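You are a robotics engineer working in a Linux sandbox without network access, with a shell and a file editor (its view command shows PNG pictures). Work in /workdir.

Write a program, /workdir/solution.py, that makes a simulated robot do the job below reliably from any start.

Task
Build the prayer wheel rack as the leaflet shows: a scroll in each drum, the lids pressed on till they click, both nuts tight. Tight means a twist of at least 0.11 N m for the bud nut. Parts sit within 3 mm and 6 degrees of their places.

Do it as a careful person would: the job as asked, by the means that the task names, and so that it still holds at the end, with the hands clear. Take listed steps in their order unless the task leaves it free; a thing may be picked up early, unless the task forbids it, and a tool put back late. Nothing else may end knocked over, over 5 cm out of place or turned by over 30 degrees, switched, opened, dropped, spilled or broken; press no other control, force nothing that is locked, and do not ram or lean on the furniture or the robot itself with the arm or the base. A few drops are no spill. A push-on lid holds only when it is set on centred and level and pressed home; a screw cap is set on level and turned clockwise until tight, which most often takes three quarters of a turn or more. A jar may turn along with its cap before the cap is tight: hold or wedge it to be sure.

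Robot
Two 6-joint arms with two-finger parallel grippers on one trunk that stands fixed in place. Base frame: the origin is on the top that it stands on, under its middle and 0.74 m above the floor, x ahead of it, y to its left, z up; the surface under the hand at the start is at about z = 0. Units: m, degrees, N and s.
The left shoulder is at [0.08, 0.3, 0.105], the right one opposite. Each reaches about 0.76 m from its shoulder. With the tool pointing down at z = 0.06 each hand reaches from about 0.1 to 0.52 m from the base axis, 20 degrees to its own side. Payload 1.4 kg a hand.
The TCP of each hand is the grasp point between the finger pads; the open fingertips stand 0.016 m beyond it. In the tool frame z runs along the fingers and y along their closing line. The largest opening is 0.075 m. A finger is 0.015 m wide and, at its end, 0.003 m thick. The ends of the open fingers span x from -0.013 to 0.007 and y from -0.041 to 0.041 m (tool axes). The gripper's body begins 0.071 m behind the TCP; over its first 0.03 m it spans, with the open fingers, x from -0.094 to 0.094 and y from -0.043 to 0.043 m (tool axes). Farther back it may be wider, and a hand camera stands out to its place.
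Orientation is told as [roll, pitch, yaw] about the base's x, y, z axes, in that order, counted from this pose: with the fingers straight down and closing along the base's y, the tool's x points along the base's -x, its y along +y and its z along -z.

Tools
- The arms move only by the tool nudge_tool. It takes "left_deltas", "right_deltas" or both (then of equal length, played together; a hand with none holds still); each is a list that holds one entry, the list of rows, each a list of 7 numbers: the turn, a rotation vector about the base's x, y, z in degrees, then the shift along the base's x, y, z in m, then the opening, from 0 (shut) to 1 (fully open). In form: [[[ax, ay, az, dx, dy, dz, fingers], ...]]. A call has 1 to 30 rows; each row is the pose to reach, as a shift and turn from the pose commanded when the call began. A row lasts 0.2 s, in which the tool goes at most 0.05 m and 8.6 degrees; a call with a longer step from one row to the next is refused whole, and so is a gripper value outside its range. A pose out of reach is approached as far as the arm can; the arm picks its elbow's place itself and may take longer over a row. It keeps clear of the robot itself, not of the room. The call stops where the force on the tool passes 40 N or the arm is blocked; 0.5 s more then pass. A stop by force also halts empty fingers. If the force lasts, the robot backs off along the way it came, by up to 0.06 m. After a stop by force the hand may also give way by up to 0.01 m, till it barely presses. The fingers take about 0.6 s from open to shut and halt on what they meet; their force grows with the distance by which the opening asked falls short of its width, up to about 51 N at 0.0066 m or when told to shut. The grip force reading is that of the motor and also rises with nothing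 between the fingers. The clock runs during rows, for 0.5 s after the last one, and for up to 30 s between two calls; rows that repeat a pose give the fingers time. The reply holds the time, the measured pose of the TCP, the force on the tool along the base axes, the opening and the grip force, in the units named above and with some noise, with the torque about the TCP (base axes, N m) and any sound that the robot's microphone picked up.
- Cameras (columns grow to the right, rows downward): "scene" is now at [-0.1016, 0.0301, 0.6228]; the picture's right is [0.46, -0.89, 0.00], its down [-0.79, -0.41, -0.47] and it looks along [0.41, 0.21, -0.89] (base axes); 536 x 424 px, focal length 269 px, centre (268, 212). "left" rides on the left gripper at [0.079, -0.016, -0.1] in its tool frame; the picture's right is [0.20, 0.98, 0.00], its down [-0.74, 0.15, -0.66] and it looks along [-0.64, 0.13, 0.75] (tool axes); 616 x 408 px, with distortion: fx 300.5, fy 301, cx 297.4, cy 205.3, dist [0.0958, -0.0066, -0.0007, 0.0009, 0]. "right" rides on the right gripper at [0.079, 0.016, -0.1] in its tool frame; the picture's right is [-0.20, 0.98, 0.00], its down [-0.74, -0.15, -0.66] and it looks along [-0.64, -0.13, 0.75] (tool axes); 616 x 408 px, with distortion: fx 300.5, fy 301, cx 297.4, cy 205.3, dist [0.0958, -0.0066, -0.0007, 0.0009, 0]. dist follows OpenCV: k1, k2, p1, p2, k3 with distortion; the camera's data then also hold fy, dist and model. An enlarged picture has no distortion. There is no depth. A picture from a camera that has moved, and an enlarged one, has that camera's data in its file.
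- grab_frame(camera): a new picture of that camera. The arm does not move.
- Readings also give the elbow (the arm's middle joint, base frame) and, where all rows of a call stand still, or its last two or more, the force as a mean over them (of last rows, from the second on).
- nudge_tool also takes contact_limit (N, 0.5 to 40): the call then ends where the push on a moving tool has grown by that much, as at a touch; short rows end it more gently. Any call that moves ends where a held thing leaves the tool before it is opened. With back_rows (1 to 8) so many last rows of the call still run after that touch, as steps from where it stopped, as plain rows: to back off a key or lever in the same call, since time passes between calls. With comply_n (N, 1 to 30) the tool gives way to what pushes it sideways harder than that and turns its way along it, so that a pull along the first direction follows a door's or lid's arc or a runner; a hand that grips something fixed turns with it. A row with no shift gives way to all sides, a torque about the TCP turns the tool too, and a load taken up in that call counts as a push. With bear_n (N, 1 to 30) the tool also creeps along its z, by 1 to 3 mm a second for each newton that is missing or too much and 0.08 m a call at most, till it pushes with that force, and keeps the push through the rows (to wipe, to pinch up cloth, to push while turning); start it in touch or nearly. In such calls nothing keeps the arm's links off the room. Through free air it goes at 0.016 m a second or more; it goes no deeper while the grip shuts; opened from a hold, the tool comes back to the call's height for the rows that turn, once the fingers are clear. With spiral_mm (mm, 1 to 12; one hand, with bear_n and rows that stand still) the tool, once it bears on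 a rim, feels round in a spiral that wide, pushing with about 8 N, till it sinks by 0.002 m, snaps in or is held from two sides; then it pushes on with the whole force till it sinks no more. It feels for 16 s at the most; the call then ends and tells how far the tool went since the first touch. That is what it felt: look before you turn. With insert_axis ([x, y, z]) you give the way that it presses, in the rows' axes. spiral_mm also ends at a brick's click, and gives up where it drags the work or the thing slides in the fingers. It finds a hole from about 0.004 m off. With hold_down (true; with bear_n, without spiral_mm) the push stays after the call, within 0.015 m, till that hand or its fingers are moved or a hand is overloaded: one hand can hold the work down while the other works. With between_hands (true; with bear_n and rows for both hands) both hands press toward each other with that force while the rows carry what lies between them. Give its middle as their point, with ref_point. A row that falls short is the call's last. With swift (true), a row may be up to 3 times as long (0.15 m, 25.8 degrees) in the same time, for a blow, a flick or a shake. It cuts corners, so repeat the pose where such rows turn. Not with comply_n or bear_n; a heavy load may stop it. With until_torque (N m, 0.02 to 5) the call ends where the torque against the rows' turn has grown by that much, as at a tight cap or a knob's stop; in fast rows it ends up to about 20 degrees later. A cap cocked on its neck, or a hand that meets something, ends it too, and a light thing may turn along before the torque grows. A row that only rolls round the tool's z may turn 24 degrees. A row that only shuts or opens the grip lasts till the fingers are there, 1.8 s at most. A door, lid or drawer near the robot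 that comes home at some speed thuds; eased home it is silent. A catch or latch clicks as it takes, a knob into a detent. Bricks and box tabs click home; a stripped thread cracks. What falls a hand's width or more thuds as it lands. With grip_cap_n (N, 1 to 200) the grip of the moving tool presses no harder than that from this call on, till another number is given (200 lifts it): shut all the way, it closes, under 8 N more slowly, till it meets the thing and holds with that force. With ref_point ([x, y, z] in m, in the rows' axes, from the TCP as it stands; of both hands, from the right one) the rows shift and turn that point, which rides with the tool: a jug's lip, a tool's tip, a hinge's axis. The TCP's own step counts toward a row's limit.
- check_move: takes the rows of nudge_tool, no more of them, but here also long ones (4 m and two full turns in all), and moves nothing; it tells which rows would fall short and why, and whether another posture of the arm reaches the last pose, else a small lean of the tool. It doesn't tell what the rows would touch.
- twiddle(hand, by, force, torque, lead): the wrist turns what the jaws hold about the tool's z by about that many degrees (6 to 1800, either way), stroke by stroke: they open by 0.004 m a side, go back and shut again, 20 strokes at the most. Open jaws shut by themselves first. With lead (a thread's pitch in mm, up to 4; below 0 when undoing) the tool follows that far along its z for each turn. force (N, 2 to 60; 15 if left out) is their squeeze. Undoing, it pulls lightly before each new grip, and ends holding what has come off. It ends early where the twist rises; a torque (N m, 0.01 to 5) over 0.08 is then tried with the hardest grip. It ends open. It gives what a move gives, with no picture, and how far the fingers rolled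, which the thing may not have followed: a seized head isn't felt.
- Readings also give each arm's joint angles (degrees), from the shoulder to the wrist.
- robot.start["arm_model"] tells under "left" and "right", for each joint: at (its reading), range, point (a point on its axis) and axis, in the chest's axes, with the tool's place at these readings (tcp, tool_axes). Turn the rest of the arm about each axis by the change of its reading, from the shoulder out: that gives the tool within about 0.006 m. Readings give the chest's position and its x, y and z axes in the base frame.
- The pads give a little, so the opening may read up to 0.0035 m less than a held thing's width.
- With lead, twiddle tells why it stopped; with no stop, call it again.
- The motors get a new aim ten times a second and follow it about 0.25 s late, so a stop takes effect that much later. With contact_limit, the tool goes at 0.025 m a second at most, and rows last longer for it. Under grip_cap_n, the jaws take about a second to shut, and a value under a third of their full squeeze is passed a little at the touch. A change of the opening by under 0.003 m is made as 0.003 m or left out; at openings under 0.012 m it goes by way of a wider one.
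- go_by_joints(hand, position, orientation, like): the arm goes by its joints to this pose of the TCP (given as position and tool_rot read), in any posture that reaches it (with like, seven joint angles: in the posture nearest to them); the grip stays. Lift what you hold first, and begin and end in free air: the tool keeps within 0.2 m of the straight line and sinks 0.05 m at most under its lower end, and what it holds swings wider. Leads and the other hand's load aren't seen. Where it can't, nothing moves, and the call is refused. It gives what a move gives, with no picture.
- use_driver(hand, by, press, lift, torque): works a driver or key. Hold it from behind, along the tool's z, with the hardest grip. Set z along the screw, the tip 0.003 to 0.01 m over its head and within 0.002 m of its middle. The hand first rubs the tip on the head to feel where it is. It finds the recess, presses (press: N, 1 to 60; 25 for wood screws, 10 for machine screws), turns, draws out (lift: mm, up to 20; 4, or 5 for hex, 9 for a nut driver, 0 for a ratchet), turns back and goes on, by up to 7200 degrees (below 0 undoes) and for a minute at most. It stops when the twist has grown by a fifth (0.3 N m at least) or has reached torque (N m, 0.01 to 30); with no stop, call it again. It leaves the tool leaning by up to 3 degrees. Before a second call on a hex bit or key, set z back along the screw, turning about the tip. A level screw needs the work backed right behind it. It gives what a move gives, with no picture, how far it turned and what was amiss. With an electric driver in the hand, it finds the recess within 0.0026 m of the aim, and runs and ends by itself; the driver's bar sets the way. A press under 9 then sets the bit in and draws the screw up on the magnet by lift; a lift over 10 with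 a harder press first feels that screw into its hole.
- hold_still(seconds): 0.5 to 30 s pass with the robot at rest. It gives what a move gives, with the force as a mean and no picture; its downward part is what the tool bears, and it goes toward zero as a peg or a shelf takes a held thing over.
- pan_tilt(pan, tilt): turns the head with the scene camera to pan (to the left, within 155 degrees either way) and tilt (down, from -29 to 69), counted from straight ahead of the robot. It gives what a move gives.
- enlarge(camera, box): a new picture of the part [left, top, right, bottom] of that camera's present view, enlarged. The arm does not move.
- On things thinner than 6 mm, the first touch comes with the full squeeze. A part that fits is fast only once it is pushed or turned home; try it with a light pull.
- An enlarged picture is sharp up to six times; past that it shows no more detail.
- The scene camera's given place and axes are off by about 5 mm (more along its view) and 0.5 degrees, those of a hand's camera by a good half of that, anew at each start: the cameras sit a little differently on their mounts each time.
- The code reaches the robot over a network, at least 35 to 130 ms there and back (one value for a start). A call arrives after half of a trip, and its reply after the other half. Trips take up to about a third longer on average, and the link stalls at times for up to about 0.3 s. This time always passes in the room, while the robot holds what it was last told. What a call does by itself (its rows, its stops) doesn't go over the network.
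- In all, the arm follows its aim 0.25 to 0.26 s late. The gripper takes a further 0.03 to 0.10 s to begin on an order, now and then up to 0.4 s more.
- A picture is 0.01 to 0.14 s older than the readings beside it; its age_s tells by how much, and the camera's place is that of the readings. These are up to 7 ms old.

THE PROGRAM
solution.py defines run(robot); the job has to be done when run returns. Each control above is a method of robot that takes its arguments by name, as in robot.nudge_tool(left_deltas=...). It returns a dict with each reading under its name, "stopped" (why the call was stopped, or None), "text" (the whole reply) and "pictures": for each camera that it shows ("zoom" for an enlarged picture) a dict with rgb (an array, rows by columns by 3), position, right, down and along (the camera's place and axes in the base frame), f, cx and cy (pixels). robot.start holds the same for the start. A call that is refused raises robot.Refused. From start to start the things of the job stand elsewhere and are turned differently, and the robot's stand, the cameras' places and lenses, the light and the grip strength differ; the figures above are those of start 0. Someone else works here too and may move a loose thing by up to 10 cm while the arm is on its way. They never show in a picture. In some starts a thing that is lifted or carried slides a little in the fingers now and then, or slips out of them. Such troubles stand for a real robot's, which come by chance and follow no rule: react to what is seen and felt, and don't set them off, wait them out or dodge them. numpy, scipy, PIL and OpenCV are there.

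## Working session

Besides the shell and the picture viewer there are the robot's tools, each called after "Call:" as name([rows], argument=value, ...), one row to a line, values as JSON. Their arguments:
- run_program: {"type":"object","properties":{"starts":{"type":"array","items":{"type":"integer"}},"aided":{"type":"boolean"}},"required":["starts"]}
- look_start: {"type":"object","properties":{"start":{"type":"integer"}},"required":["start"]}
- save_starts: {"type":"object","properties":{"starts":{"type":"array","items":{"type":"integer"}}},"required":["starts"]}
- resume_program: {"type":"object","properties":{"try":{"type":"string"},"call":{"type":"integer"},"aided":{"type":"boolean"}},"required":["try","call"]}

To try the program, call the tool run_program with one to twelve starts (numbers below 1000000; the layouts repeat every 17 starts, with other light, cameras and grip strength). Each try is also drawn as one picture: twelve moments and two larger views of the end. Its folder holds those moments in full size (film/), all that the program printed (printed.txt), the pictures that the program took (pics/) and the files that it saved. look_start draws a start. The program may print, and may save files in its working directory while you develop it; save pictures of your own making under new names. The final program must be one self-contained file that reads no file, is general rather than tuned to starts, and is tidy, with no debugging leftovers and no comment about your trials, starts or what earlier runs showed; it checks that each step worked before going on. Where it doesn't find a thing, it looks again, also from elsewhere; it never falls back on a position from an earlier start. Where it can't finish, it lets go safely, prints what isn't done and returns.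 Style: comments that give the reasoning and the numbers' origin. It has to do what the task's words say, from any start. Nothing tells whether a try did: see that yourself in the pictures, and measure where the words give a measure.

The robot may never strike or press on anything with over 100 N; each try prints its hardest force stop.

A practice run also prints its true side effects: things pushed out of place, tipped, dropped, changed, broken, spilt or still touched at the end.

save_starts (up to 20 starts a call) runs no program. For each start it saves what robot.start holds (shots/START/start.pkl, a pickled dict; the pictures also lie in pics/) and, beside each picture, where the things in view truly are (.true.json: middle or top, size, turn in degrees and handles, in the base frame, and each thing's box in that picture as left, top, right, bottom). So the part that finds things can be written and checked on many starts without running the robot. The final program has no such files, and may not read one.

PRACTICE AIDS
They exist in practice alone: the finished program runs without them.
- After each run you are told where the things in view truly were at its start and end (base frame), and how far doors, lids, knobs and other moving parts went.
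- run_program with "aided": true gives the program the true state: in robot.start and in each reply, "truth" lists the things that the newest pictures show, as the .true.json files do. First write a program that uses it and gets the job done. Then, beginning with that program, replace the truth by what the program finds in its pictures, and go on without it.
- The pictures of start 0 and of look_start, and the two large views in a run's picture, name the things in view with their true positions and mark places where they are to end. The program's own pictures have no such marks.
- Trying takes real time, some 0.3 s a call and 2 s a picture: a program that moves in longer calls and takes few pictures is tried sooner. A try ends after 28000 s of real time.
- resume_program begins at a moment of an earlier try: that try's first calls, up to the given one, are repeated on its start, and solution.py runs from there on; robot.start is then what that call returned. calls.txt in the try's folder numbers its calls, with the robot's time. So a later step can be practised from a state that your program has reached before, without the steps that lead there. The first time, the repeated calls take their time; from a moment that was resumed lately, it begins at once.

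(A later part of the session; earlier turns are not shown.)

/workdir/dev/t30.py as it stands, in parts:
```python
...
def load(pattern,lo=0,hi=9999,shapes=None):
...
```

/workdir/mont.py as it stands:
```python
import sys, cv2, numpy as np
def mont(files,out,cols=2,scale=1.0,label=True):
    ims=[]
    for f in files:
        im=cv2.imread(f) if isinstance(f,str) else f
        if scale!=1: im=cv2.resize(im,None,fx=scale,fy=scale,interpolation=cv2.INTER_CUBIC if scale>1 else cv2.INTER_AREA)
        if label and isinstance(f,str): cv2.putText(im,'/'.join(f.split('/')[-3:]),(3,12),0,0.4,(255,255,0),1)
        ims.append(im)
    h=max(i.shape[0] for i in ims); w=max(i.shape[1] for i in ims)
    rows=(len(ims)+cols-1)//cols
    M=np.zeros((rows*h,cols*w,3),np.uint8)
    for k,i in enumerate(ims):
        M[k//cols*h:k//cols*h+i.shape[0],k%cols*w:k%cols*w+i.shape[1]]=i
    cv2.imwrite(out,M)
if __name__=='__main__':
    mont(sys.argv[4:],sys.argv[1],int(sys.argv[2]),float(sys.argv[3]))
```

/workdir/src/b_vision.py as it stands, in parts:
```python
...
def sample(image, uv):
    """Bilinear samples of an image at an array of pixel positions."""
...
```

```bash
cd /workdir && cat dev/lib.py | head -40; cat > /tmp/t.py <<'EOF'
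import pickle,glob,cv2,numpy as np,random,collections
f=glob.glob('/workdir/runs/047_start1012/fits/0265_bush*')[0]
p=pickle.load(open(f,'rb'))[0]; im=cv2.imdecode(p['rgb'],1); print(im[105:112:2,340:356:4].reshape(-1,3).tolist())
random.seed(0); out=[]
for d in sorted(glob.glob('/workdir/runs/0[34]*_start*/fits')):
    fs=glob.glob(d+'/*.pkl')
    if len(fs)<100: continue
    v=[]
    for f in random.sample(fs,25):
        im=cv2.imdecode(pickle.load(open(f,'rb'))[0]['rgb'],1); v.append(((im[...,1]>240).mean(),f))
    out.append((max(v),np.mean([x[0] for x in v])))
out.sort(reverse=True); print(len(out),[(round(o[0][0],3),round(o[1],3)) for o in out[:20]])
ims=[]
for o in out[:12]:
    im=cv2.imdecode(pickle.load(open(o[0][1],'rb'))[0]['rgb'],1); m=(im[...,1]>240).astype(np.uint8); im=im[...,::-1].copy(); im[cv2.dilate(m,np.ones((3,3)))>m]=(255,0,0); ims.append(cv2.resize(im,(400,265)))
cv2.imwrite('/tmp/a.jpg',np.vstack([np.hstack(ims[i:i+4]) for i in (0,4,8)]))
EOF
python /tmp/t.py; grep "grope\|SEATED rail\|ERR rail\|put_on rail" runs/047_start1005/log.txt | cut -c1-120; grep "explore\|found drum\|SETB" runs/047_start1006/log.txt | cut -c1-140
```

```text
import glob,os,sys,pickle,json,time
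sys.path[:0]=['/workdir','/workdir/dev']
for _f in sorted(glob.glob('/workdir/src/*.py')): exec(compile(open(_f).read(),_f,'exec'))
exec(open('/workdir/dev/hooks.py').read())
from mont import mont
from scipy.spatial import cKDTree
np.set_printoptions(linewidth=220,precision=3,suppress=True)
def adjoint(T):
    R,t=T[:3,:3],T[:3,3]; A=np.zeros((6,6)); A[:3,:3]=A[3:,3:]=R; A[3:,:3]=np.cross(t,R.T).T; return A
def camcov(T,rot,mm):
    A=adjoint(inv(T)); return A@spread(rot,mm)@A.T
def draw(view,shapes,T,others=(),k=2,im=None,col=(0,255,0),gamma=1):
    if im is None: im=cv2.resize((255*(cv2.cvtColor(view.picture['rgb'],cv2.COLOR_RGB2BGR)/255.)**gamma).astype(np.uint8),None,fx=k,fy=k,interpolation=cv2.INTER_CUBIC)
    P,M,C=outline(shapes,T,others); uv,n,g,ok=in_pixels(view,T,P,M)
    for p in uv[ok]: cv2.circle(im,tuple(int(x) for x in np.round(((p+.5)*k-.5)*8)),7,col,-1,cv2.LINE_AA,3)
    return im
def refine(make,dims,free,obs,iters=6,minshare=0.35,prior=0.05):
    """obs: list of [view,T,cov,T0,others]"""
    dims=dict(dims)
    for it in range(iters):
        A=np.eye(len(free))*prior; b=np.zeros(len(free)); shares=[]; rs=[]; sw=[]
        for o in obs:
            v,T,cov,T0,others=o[:5]; S=make(**dims)
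            T,c,sh,n=fit(v,S,T,T0,cov,others); F=fit.last; o[1]=T; shares.append(sh)
            if sh<minshare: continue
            P0,M0,_=outline(S,T,others); D=[]; g=norm(F['J'][:,3:6],axis=1); sw.append(F['swell'])
            for k in free:
                d=dict(dims); d[k]+=0.01; P1,M1,_=outline(make(**d),T,others)
                j=cKDTree(np.c_[P1,M1*0.003]).query(np.c_[F['P'],F['M']*0.003])[1]
                D.append(np.clip(((P1[j]-F['P'])*F['M']).sum(1)/0.01,-0.002,0.002)*g)
            D=np.array(D).T; w=F['w']/(2*F['sigma'])**2; J=F['J']; W=np.pad(inv(cov),(0,1))+np.diag([0]*6+[0.3**-2]); H=J.T@(J*w[:,None])+W; B=J.T@(D*w[:,None])
            A+=D.T@(D*w[:,None])-B.T@np.linalg.solve(H,B); b+=D.T@(w*F['res'])-B.T@np.linalg.solve(H,J.T@(w*F['res'])-W@np.r_[gap(T0,T),F['swell']]); rs.append(np.sqrt((w*F['res']**2).sum()/w.sum()))
        x=np.linalg.solve(A,b)
        for k,dx in zip(free,x): dims[k]+=float(np.clip(dx,-1.5,1.5))
        if it in(0,iters-1): print(it,'share %.2f/%.2f rms %.3f swell %.2f+-%.2f'%(np.median(shares),min(shares),np.median(rs),np.mean(sw),np.std(sw)),{k:round(dims[k],2) for k in free})
    print('sd',np.round(np.sqrt(np.diag(inv(A))),2))
    return dims
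def read_pose(r,h):
    T=shift(*r[h+'_position']); T[:3,:3]=Rotation.from_euler('xyz',r[h+'_tool_rot'],degrees=True).as_matrix(); return T@DOWN
import functools
[[255, 255, 219], [198, 166, 128], [185, 150, 112], [255, 253, 231], [255, 255, 222], [255, 254, 230], [255, 254, 233], [255, 254, 240], [253, 254, 223], [255, 255, 232], [255, 255, 238], [255, 255, 239], [255, 255, 225], [255, 255, 233], [254, 255, 237], [255, 255, 240]]
52 [(np.float64(0.482), np.float64(0.097)), (np.float64(0.445), np.float64(0.067)), (np.float64(0.431), np.float64(0.158)), (np.float64(0.234), np.float64(0.078)), (np.float64(0.197), np.float64(0.056)), (np.float64(0.188), np.float64(0.056)), (np.float64(0.182), np.float64(0.074)), (np.float64(0.177), np.float64(0.026)), (np.float64(0.172), np.float64(0.064)), (np.float64(0.171), np.float64(0.062)), (np.float64(0.143), np.float64(0.043)), (np.float64(0.143), np.float64(0.049)), (np.float64(0.141), np.float64(0.047)), (np.float64(0.132), np.float64(0.056)), (np.float64(0.123), np.float64(0.026)), (np.float64(0.122), np.float64(0.027)), (np.float64(0.114), np.float64(0.02)), (np.float64(0.114), np.float64(0.031)), (np.float64(0.113), np.float64(0.03)), (np.float64(0.11), np.float64(0.02))]
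 864  709.2 put_on rail 0 facing 1 drop 0.0 cost 1.20
 875  717.4 ERR rail view 4.1 lat -0.4 up 1.0 dist 140 | z -2.1 true [ 289. -234.  146.]  stand [0.29, -0.23, 0.066] -90
 878  719.4 grope [-4.02 -1.1 ]
 881  726.2 grope [ -3.45 -10.11]
 884  733.0 grope [-4.28 -9.45]
 885  733.0 ERR rail view 5.0 lat -0.6 up -0.2 dist 140 | z -3.4 true [ 288. -230.  135.]  stand [0.29, -0.23, 0.066] -9
 889  737.2 SEATED rail 0 True [  0.03  -0.52 117.58]
 889  737.2 ERR rail view 2.0 lat -1.4 up -0.7 dist 135 | z -1.8 true [ 289. -230.  127.]  stand [0.29, -0.23, 0.066] -9
 931  770.5 grope [-21.75 -19.04]
 935  773.3 SEATED rail 0 True [ -0.35   0.34 108.23]
 935  773.3 ERR rail view -0.3 lat -0.3 up 1.9 dist 166 | z 1.9 true [ 290. -230.  114.]  stand [0.29, -0.23, 0.066] -90
  19   15.1 found drum [ 0.3515 -0.0242  0.024 ] tilt 0 heading 0
  35   22.8 found drum [ 0.4708 -0.1804  0.024 ] tilt 0 heading -0
  88   75.6 explore [ 0.54 -0.2   0.  ] 1.6797488522353268 ['bush', 'drum']
  94   85.8 explore [ 0.18 -0.49  0.  ] 0.9020027228325473 ['bush', 'drum']
 100   92.3 explore [ 0.36 -0.13  0.  ] 0.5797490780491171 ['drum']
 104  100.7 explore [0.05 0.   0.  ] 0.17415766024754076 ['drum']
 366  330.4 SETBACK no drum is to be found 
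 390  342.8 explore [ 0.18 -0.49  0.  ] 0.9104294367348904 ['drum']
 395  350.0 explore [ 0.37 -0.18  0.  ] 0.3257962287409326 ['drum']
 402  355.6 explore [0.05 0.   0.  ] 0.30405258250921174 ['drum']
 412  366.4 explore [ 0.45 -0.51  0.  ] 0.1953041843277998 ['drum']
 422  375.2 explore [ 0.36 -0.13  0.  ] 0.14783311164116422 ['drum']
 428  384.9 explore [0.02 0.04 0.  ] 0.11267414170643465 ['drum']
 437  397.8 explore [0.13 0.34 0.  ] 0.09404410708216727 ['drum']
 446  409.3 explore [ 0.11 -0.47  0.  ] 0.07548838056332761 ['drum']
 453  419.7 found drum [ 0.1162 -0.4957  0.024 ] tilt 0 heading -0
```

View /tmp/a.jpg

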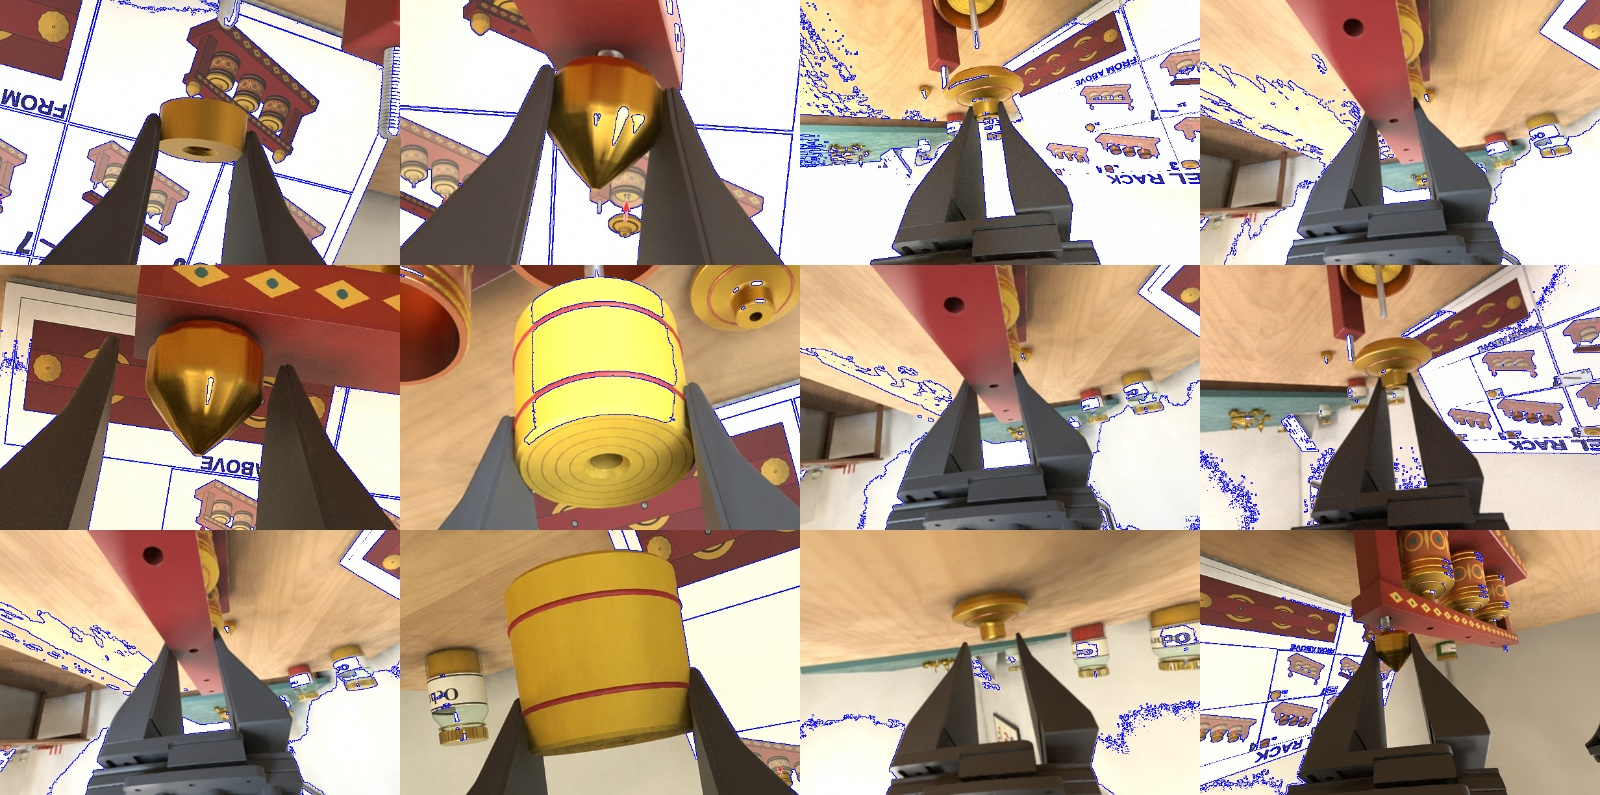

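```bash
cd /workdir; wc -l src/*.py; cat src/b_vision.py
```

```text
   151 src/a_geometry.py
   335 src/b_vision.py
   161 src/c_models.py
   319 src/d_arm.py
   434 src/e_world.py
   509 src/f_plan.py
   444 src/g_skills.py
   250 src/h_job.py
  2603 total


# ---------------------------------------------------------------------------------------------
# Pictures, and shapes whose outlines are fitted to them
# ---------------------------------------------------------------------------------------------

FAR = 3.0
WOOD = np.array([0.26, 0.4])  # the table's colour in a camera of average cast


def sample(image, uv):
    """Bilinear samples of an image at an array of pixel positions."""
    flat = uv.reshape(-1, 2).astype(np.float32)
    if not len(flat):
        return np.zeros(uv.shape[:-1] + image.shape[2:])
    rows = np.pad(flat, ((0, -len(flat) % 1024), (0, 0))).reshape(-1, 1024, 2)
    out = cv2.remap(image, rows, None, cv2.INTER_LINEAR, borderMode=cv2.BORDER_REPLICATE)
    return out.reshape(-1, *image.shape[2:])[:len(flat)].reshape(uv.shape[:-1] + image.shape[2:])


class View:
    """A picture with its lens, and maps (0 to 1) of where it shows which material."""

    def __init__(self, picture, cast=(0, 0)):
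        self.picture = picture  #DEV
        self.rgb = cv2.GaussianBlur(picture["rgb"].astype(np.float32), (0, 0), 0.6)
        self.size = np.array(self.rgb.shape[1::-1])
        self.f = np.array([picture["f"], picture.get("fy", picture["f"])])
        self.centre = np.array([picture["cx"], picture["cy"]]) - 0.5  # as an index, not a corner
        self.dist = np.array(picture.get("dist", np.zeros(5)), float)
        self.told = shift(*picture["position"])
        axes = np.array([picture["right"], picture["down"], picture["along"]]).T
        self.told[:3, :3] = Rotation.from_matrix(axes).as_matrix()
        # Ratios of the channels don't depend on the brightness. With u = log R/G, v = log G/B, less
        # the camera's cast, the table is at WOOD, grey and white are near (0.05, 0.05), brass and
        # paper at v > 0.9, copper at u > 0.6 or, with a sheen, near u = v + 0.1, and lacquer at u > v + 0.2.
        self.hue = (-np.diff(np.log(self.rgb + 4)) - cast).astype(np.float32)
        u, v = self.hue[..., 0], self.hue[..., 1]
        gold = ramp(v, 0.55, 0.9)
        metal = np.maximum(gold, ramp(u, 0.4, 0.62) * ramp(v, 0.25, 0.45))
        self.warmth, self.robot = u + v, np.full_like(u, FAR)  # how near the robot's body is
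        self.maps = {"gold": gold, "metal": metal,
                     "copper": np.maximum(metal, ramp(np.abs(u - v - 0.12), 0.18, 0.08) * ramp(u, 0.3, 0.42)),
                     "red": ramp(u - v, 0.03, 0.22) * ramp(u, 0.08, 0.18),
                     "black": ramp(self.rgb[..., 0], 110, 70) * ramp(u + v, 0.75, 0.5),
                     "wall": ramp(u + v, 0.42, 0.34) * ramp(u, -0.08, 0),
                     "wood": ((np.abs(u - 0.28) < 0.17) & (np.abs(v - 0.42) < 0.2)).astype(np.float32)}

    def project(self, P):
        """Pixels of points given in the camera's axes."""
        depth = np.maximum(P[..., 2], 1e-3)
        x, y = P[..., 0] / depth, P[..., 1] / depth
        k1, k2, p1, p2, _ = self.dist
        r2 = np.minimum(x * x + y * y, 4)
        k = 1 + r2 * (k1 + k2 * r2)
        return np.stack([x * k + 2 * p1 * x * y + p2 * (r2 + 2 * x * x),
                         y * k + p1 * (r2 + 2 * y * y) + 2 * p2 * x * y], -1) * self.f + self.centre

    def on_level(self, camera, uv, z):
        """Where the ray of a pixel meets the level z, or None."""
        plain = np.reshape((uv - self.centre) / self.f, (1, 1, 2))
        ray = camera[:3, :3] @ np.r_[cv2.undistortPoints(plain, np.eye(3), self.dist).ravel(), 1]
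        return camera[:3, 3] + ray * (z - camera[2, 3]) / ray[2] if ray[2] < -0.1 else None

    def inside(self, uv, margin=2):
        return ((uv > margin) & (uv < self.size - 1 - margin)).all(-1)

    def shows(self, uv, depth):
        return self.inside(uv) & (sample(self.robot, uv) > depth) & (depth > 0.02)


# Each shape gives its outline as seen from an eye (points, and the outward normals of the planes
# of sight through them), and tells which points it hides from that eye. Shapes are given in mm.

class Box:
    def __init__(self, centre, size, colour="red", bevel=0):
        self.centre, self.half = np.multiply(centre, MM), np.multiply(size, MM / 2)
        self.colour, self.bevel = colour, bevel * MM

    def outline(self, eye):
        e, core, P, N = eye - self.centre, self.half - self.bevel, [], []
        for k, a, b in itertools.product(range(3), (-1, 1), (-1, 1)):
            i, j = (k + 1) % 3, (k + 2) % 3
            if (e[i] * a > self.half[i]) != (e[j] * b > self.half[j]):
                count = max(2, round(self.half[k] / (2.5 * MM)))
                Q = np.zeros((count, 3))
                Q[:, k] = ((np.arange(count) + 0.5) / count * 2 - 1) * (core[k] - MM)
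                Q[:, i], Q[:, j] = a * core[i], b * core[j]
                n = unit(np.cross(np.eye(3)[k], Q - e))
                N.append(n * np.sign(n[:, i] * a + n[:, j] * b)[:, None])
                P.append(self.centre + Q + self.bevel * N[-1])
        return np.vstack(P + [np.zeros((0, 3))]), np.vstack(N + [np.zeros((0, 3))])

    def hides(self, eye, P, grow):
        d = eye - P + 1e-12
        a, b = (self.centre - self.half - grow - P) / d, (self.centre + self.half + grow - P) / d
        near, far = np.minimum(a, b).max(1), np.maximum(a, b).min(1)
        return (far > near) & (far > 0) & (near < 1)

    def distance(self, P):
        d = np.abs(P - self.centre) - self.half + self.bevel
        return norm(np.maximum(d, 0), axis=-1) + np.minimum(d.max(-1), 0) - self.bevel


class Turned:
    """A convex body of revolution; the profile lists (radius, height) from the bottom up. One can
    look into it from above through its bore. Its outline has a point every pitch."""

    def __init__(self, profile, colour, x=0, pitch=2, bore=0):
        self.r, self.z, self.bore = *np.transpose(profile) * MM, bore * MM
        self.centre, self.colour, self.pitch = np.array([x * MM, 0, 0]), colour, pitch * MM

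    def outline(self, eye):
        e, r, z = eye - self.centre, self.r, self.z
        # Each face (bottom, the bands, top) is seen up to some angle round from the eye's side.
        # A band ends there in a straight edge; a corner ring shows between two such angles.
        n = np.vstack([[0, -1], unit(np.c_[np.diff(z), -np.diff(r)]), [0, 1]])
        cosine = (n[:, 0] * np.r_[r[0], r] - n[:, 1] * (e[2] - np.r_[z[0], z])) / np.maximum(
            n[:, 0] * norm(e[:2]), 1e-9)
        end, rows = np.arccos(np.clip(cosine, -1, 1)), []  # angle, radius, height, tangent
        for k in range(len(r)):
            count = round(abs(end[k + 1] - end[k]) * r[k] / self.pitch)
            rows += [(end[k] + (end[k + 1] - end[k]) * (i + 0.5) / count, r[k], z[k], 0, 1, 0)
                     for i in range(count)]
            if k + 1 < len(r) and abs(cosine[k + 1]) < 1:
                dr, dz = r[k + 1] - r[k], z[k + 1] - z[k]
                count = round(np.hypot(dr, dz) / self.pitch)
                rows += [(end[k + 1], r[k] + dr * (i + 0.5) / count, z[k] + dz * (i + 0.5) / count,
                          dr, 0, dz) for i in range(count)]
        rows = np.reshape(rows, (-1, 6))
        rows = np.vstack([rows, rows * [-1, 1, 1, 1, 1, 1]])
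        a = np.arctan2(e[1], e[0]) + rows[:, 0]
        out = np.c_[np.cos(a), np.sin(a), 0 * a]
        Q = rows[:, 1:2] * out + rows[:, 2:3] * UP
        N = unit(np.cross(rows[:, 3:4] * out + rows[:, 4:5] * np.cross(UP, out) + rows[:, 5:] * UP, Q - e))
        return self.centre + Q, N * np.sign(((Q - z.mean() * UP) * N).sum(1))[:, None]

    def beyond(self, p):
        """How far points, counted from its centre, lie outside the profile (negative inside)."""
        return np.hypot(p[..., 0], p[..., 1]) - np.interp(p[..., 2], self.z, self.r)

    def hides(self, eye, P, grow):
        p, d = P - self.centre, eye - P + 1e-12
        a, b = (d[:, :2] ** 2).sum(1), (p[:, :2] * d[:, :2]).sum(1)
        root = np.sqrt(np.maximum(b * b - a * ((p[:, :2] ** 2).sum(1) - (self.r.max() + grow) ** 2), 0))
        low, high = (self.z[0] - grow - p[:, 2]) / d[:, 2], (self.z[-1] + grow - p[:, 2]) / d[:, 2]
        near = np.maximum(np.maximum((-b - root) / a, np.minimum(low, high)), 0)
        far = np.minimum(np.minimum((-b + root) / a, np.maximum(low, high)), 1)
        t = near[:, None] + (far - near)[:, None] * np.linspace(0.03, 0.97, 7)
        rays = p[:, None] + t[..., None] * d[:, None]
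        solid = (self.beyond(rays) < grow) & (norm(rays[..., :2], axis=-1) > self.bore - grow)
        return (far > near) & solid.any(1)

    def distance(self, P):
        p = P - self.centre
        d = np.stack([self.beyond(p), np.maximum(self.z[0] - p[..., 2], p[..., 2] - self.z[-1])], -1)
        return norm(np.maximum(d, 0), axis=-1) + np.minimum(d.max(-1), 0)


class Ring:
    """A circle that shows as a plain edge from above (facing 1) or from below (facing -1)."""
    colour = "plain"

    def __init__(self, r, z, x=0, facing=1):
        self.r, self.centre, self.facing = r * MM, np.array([x, 0, z]) * MM, facing

    def outline(self, eye):
        count = max(12, round(np.pi * self.r / MM)) * int((eye - self.centre)[2] * self.facing > 0)
        a = np.linspace(0, 2 * np.pi, count, endpoint=False)
        out = np.c_[np.cos(a), np.sin(a), 0 * a]
        Q = self.centre + self.r * out
        N = unit(np.cross(np.cross(UP, out), Q - eye))
        return Q, N * np.sign((N * out).sum(1))[:, None]

    def hides(self, eye, P, grow):
        return np.zeros(len(P), bool)

    def distance(self, P):
        return np.ones(P.shape[:-1])


class Wedge:
    """A length of one finger between two sections, each (z, x back, x front, y inside, y outside)."""

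    def __init__(self, sections, width, side, colour):
        self.corners = np.array([[(back, inner, z), (front, inner, z), (front, outer, z), (back, outer, z)]
                                 for z, back, front, inner, outer in sections]) * MM
        self.corners[..., 1] = side * (self.corners[..., 1] + width / 2)
        a, b = self.corners
        self.middle, self.colour = self.corners.mean((0, 1)), colour
        normals = np.vstack([unit(np.cross(np.roll(a, -1, 0) - a, b - a)), UP, UP])
        points = np.vstack([a, a[0], b[0]])
        self.normals = normals * np.sign(((points - self.middle) * normals).sum(1))[:, None]
        self.levels = (self.normals * points).sum(1)

    def outline(self, eye):
        seen, (a, b) = self.normals @ eye > self.levels, self.corners
        lines = [(a[k], b[k]) for k in range(4) if seen[k] != seen[k - 1 if k else 3]]
        lines += [(a[k], a[(k + 1) % 4]) for k in range(4) if seen[k] != seen[4] and a[0, 2] > 0.015]
        P, N = [np.zeros((0, 3))], [np.zeros((0, 3))]
        for start, end in lines:
            count = max(2, round(norm(end - start) / (1.5 * MM)))
            P.append(start + (end - start) * ((np.arange(count) + 0.5) / count)[:, None])
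            n = unit(np.cross(end - start, P[-1] - eye))
            N.append(n * np.sign(((P[-1] - self.middle) * n).sum(1))[:, None])
        return np.vstack(P), np.vstack(N)

    def hides(self, eye, P, grow):
        rate = (eye - P) @ self.normals.T + 1e-12
        t = (self.levels + grow - P @ self.normals.T) / rate
        near, far = np.where(rate < 0, t, 0).max(1), np.where(rate > 0, t, 1).min(1)
        return far > np.maximum(near, 0)


def outline(shapes, T, others=()):
    """Visible outline points, normals and materials of a model that stands at T before the camera.
    others lists what may hide it, as (pose before the camera, shapes)."""
    eye = inv(T)[:3, 3]
    pieces = [(i, *shape.outline(eye)) for i, shape in enumerate(shapes) if shape.colour]
    P, N = np.vstack([p[1] for p in pieces]), np.vstack([p[2] for p in pieces])
    owner = np.concatenate([np.full(len(p[1]), p[0]) for p in pieces])
    C = np.array([shapes[i].colour for i in owner], str)
    before, keep = P + unit(eye - P) * 2 * MM, np.ones(len(P), bool)
    behind = P + 0.5 * (P - eye) + 1.2 * MM * N  # an edge doesn't show against its own material
    for i, shape in enumerate(shapes):
        alike = (C == shape.colour) & (shape.colour in ("red", "copper", "gold"))
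        keep &= (owner == i) | ~shape.hides(eye, np.where(alike[:, None], behind, before), 0.2 * MM)
    for pose, screen in others:
        far_eye, far_points = inv(pose)[:3, 3], apply(inv(pose) @ T, before)
        for shape in screen:
            keep &= ~shape.hides(far_eye, far_points, 0.6 * MM)
    return P[keep], N[keep], C[keep]


def in_pixels(view, T, P, N):
    """Outline points in the picture: pixels, normals, pixels per step of the model, and if in view."""
    points, normals, tiny = apply(T, P), N @ T[:3, :3].T, 1e-5
    uv = view.project(points)
    along = unit(view.project(points + tiny * np.cross(normals, unit(points))) - uv)
    n = np.c_[along[:, 1], -along[:, 0]]
    rate = ((view.project(points + tiny * normals) - uv) * n).sum(1)[:, None] / tiny
    return uv, n * np.sign(rate), np.c_[np.cross(P, N), N] * np.abs(rate), view.shows(uv, points[:, 2])


def search(view, shapes, T, cov, others=(), seed=0, rounds=6, count=400):
    """Coarse pose (model to camera): an annealed random search, within the covariance cov, for the
    outline that has the model's material on its inner side and not on its outer side."""
    rng, root, colour = np.random.default_rng(seed), np.linalg.cholesky(cov), shapes[0].colour
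    X = np.zeros((1, 6))
    for level in range(rounds):
        best, width = T @ step(root @ X[0]), 0.5 ** level
        P, N, C = outline(shapes, best, others if level > 1 else ())
        pick = np.flatnonzero(C == colour)
        pick = pick[::max(1, len(pick) // 120)]
        uv, n, J, shown = in_pixels(view, best, P[pick], N[pick])
        if shown.sum() < 5:
            break
        doubt = np.sqrt(np.median(((J[shown] @ root) ** 2).sum(1))) * width
        blur = max(1.0, min(0.3 * doubt, 0.2 * np.ptp(uv[shown], axis=0).min()))
        if doubt < 0.7:
            break
        image = cv2.GaussianBlur(view.maps[colour], (0, 0), 0.7 * blur)
        X = np.vstack([X, X[rng.integers(len(X), size=count)] + rng.normal(size=(count, 6)) * width])
        D = X @ root.T
        R = T[:3, :3] @ Rotation.from_rotvec(D[:, :3]).as_matrix()
        U = view.project(P[pick] @ R.transpose(0, 2, 1) + apply(T, D[:, 3:])[:, None])
        contrast = (sample(image, U - 1.3 * blur * n) - sample(image, U + 1.3 * blur * n)) * view.inside(U, 0)
        score = contrast.sum(1) / max(shown.sum(), 0.3 * len(pick)) - 0.004 * (X ** 2).sum(1)
        X = X[np.argsort(-score)[:count // (20 if level < rounds // 2 else 60)]]
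    return T @ step(root @ X[0])


def edges(view, uv, n, C, reach):
    """The four likeliest edges along each normal: their offsets in pixels and their weights."""
    d = np.arange(-reach - 3, reach + 3.01, 0.5)
    line, across = uv[:, None] + d[:, None] * n[:, None], np.c_[-n[:, 1], n[:, 0]][:, None]
    rgb = sum(sample(view.rgb, line + k * across) for k in (-1.2, 0, 1.2)) / 3
    change, light = norm(rgb[:, 8:-4] - rgb[:, 4:-8], axis=2), rgb.mean(2) + 25
    inner, outer, fits = light[:, 2:-10], light[:, 10:-2], np.ones(change.shape)
    contrast, warmth = change / np.sqrt(inner * outer), sample(view.warmth, line)
    warmer = warmth[:, 2:-10] - warmth[:, 10:-2]
    for colour in set(C):
        k = C == colour
        if colour in view.maps:  # that material inside, and best another one outside
            m = sample(view.maps[colour], line[k])
            fits[k] = 0.25 * m[:, 1:-11] + 0.75 * np.clip(m[:, 1:-11] - m[:, 11:-1], -0.3, 1)
        if colour in ("gold", "copper"):  # where metal mirrors something pale, it is still the warmer side
            fits[k] = np.maximum(fits[k], 0.5 * ramp(warmer[k], 0.15, 0.45))
        if colour == "copper":  # the drum's print pales at its very edge, so copper close by will do
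            fits[k] = np.maximum(fits[k], 0.4 * (1 - m[:, 11:-1]) * m.max(1).mean())
        if colour == "steel":  # greyer than what lies behind it
            fits[k] = ramp(warmer[k], 0.02, -0.12)
    weight = np.maximum(fits, 0) * contrast / (contrast + 0.12) * view.inside(line[:, 6:-6], 1)
    before, here, after = change[:, :-2], change[:, 1:-1], change[:, 2:]
    weight = weight[:, 1:-1] * ((here >= before) & (here > after))
    offset = d[7:-7] + 0.25 * (before - after) / np.minimum(before - 2 * here + after, -1e-6)
    offset += (0.4 * (outer - inner) / (outer + inner))[:, 1:-1]  # blur lets the light side grow
    best = np.argsort(-weight, 1)[:, :4]
    return np.take_along_axis(offset, best, 1), np.take_along_axis(weight, best, 1)


def fit(view, shapes, T, prior, cov, others=()):
    """Fine pose from the edges near the outline at T, weighed against the pose prior (covariance
    cov). Returns the pose, its covariance, the share of the outline found and its point count."""
    # A seventh unknown lets blur and shading swell the whole outline by some 0.3 pixels, which
    # would otherwise pass for nearness. In close views the model's own error outweighs the pixel.
    W, reaches = np.pad(inv(cov), (0, 1)) + np.diag([0] * 6 + [0.3 ** -2]), [7, 4, 3]
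    fuzz = np.clip(0.25 * MM * view.f[0] / norm(T[:3, 3]), 1, 2.5)
    for _ in range(9):
        reach = fuzz * reaches[0]
        P, N, C = outline(shapes, T, others)
        uv, n, J, shown = in_pixels(view, T, P, N)
        if shown.sum() < 8:
            return T, cov, 0.0, 0
        offset, weight = edges(view, uv[shown], n[shown], C[shown], reach)
        J, x, off_prior = np.c_[J, C != "plain"][shown], np.zeros(7), np.r_[gap(prior, T), 0]
        for sigma in np.geomspace(0.45 * reach, 0.16 * reach, 6):
            w = weight * np.exp(-0.5 * ((offset - (J @ x)[:, None]) / sigma) ** 2)
            w /= w.sum(1, keepdims=True) + 0.08
            found = w.sum(1)
            # Neighbouring points err alike, so each counts as twice as noisy as it is.
            H = J.T @ (J * found[:, None]) / (2 * sigma) ** 2 + W
            x = np.linalg.solve(H, J.T @ (w * offset).sum(1) / (2 * sigma) ** 2 - W @ off_prior)
        T = T @ step(x[:6])
        if np.abs(J[:, :6] @ x[:6]).max() < 0.3 * reach:  # settled at this reach
            reaches.pop(0)
            if not reaches:
                break
    fit.last = dict(P=P[shown], M=N[shown], C=C[shown], J=J, w=found, swell=x[6], sigma=sigma, res=(w * offset).sum(1) / np.maximum(found, 1e-9) - J @ x)  #DEV
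    # The rail's long edges fit as well when it is shifted lengthwise, so its ends and holes have to
    # be found too. Mere grain passes for up to half of these small edges, hence the deduction.
    share, across = found.mean(), N[shown, 0] ** 2
    if shapes is SHAPES["rail"] and across.sum() > 1:
        share = min(share, found @ across / across.sum() - 0.1)
    return T, inv(H)[:6, :6], share, len(found)
```

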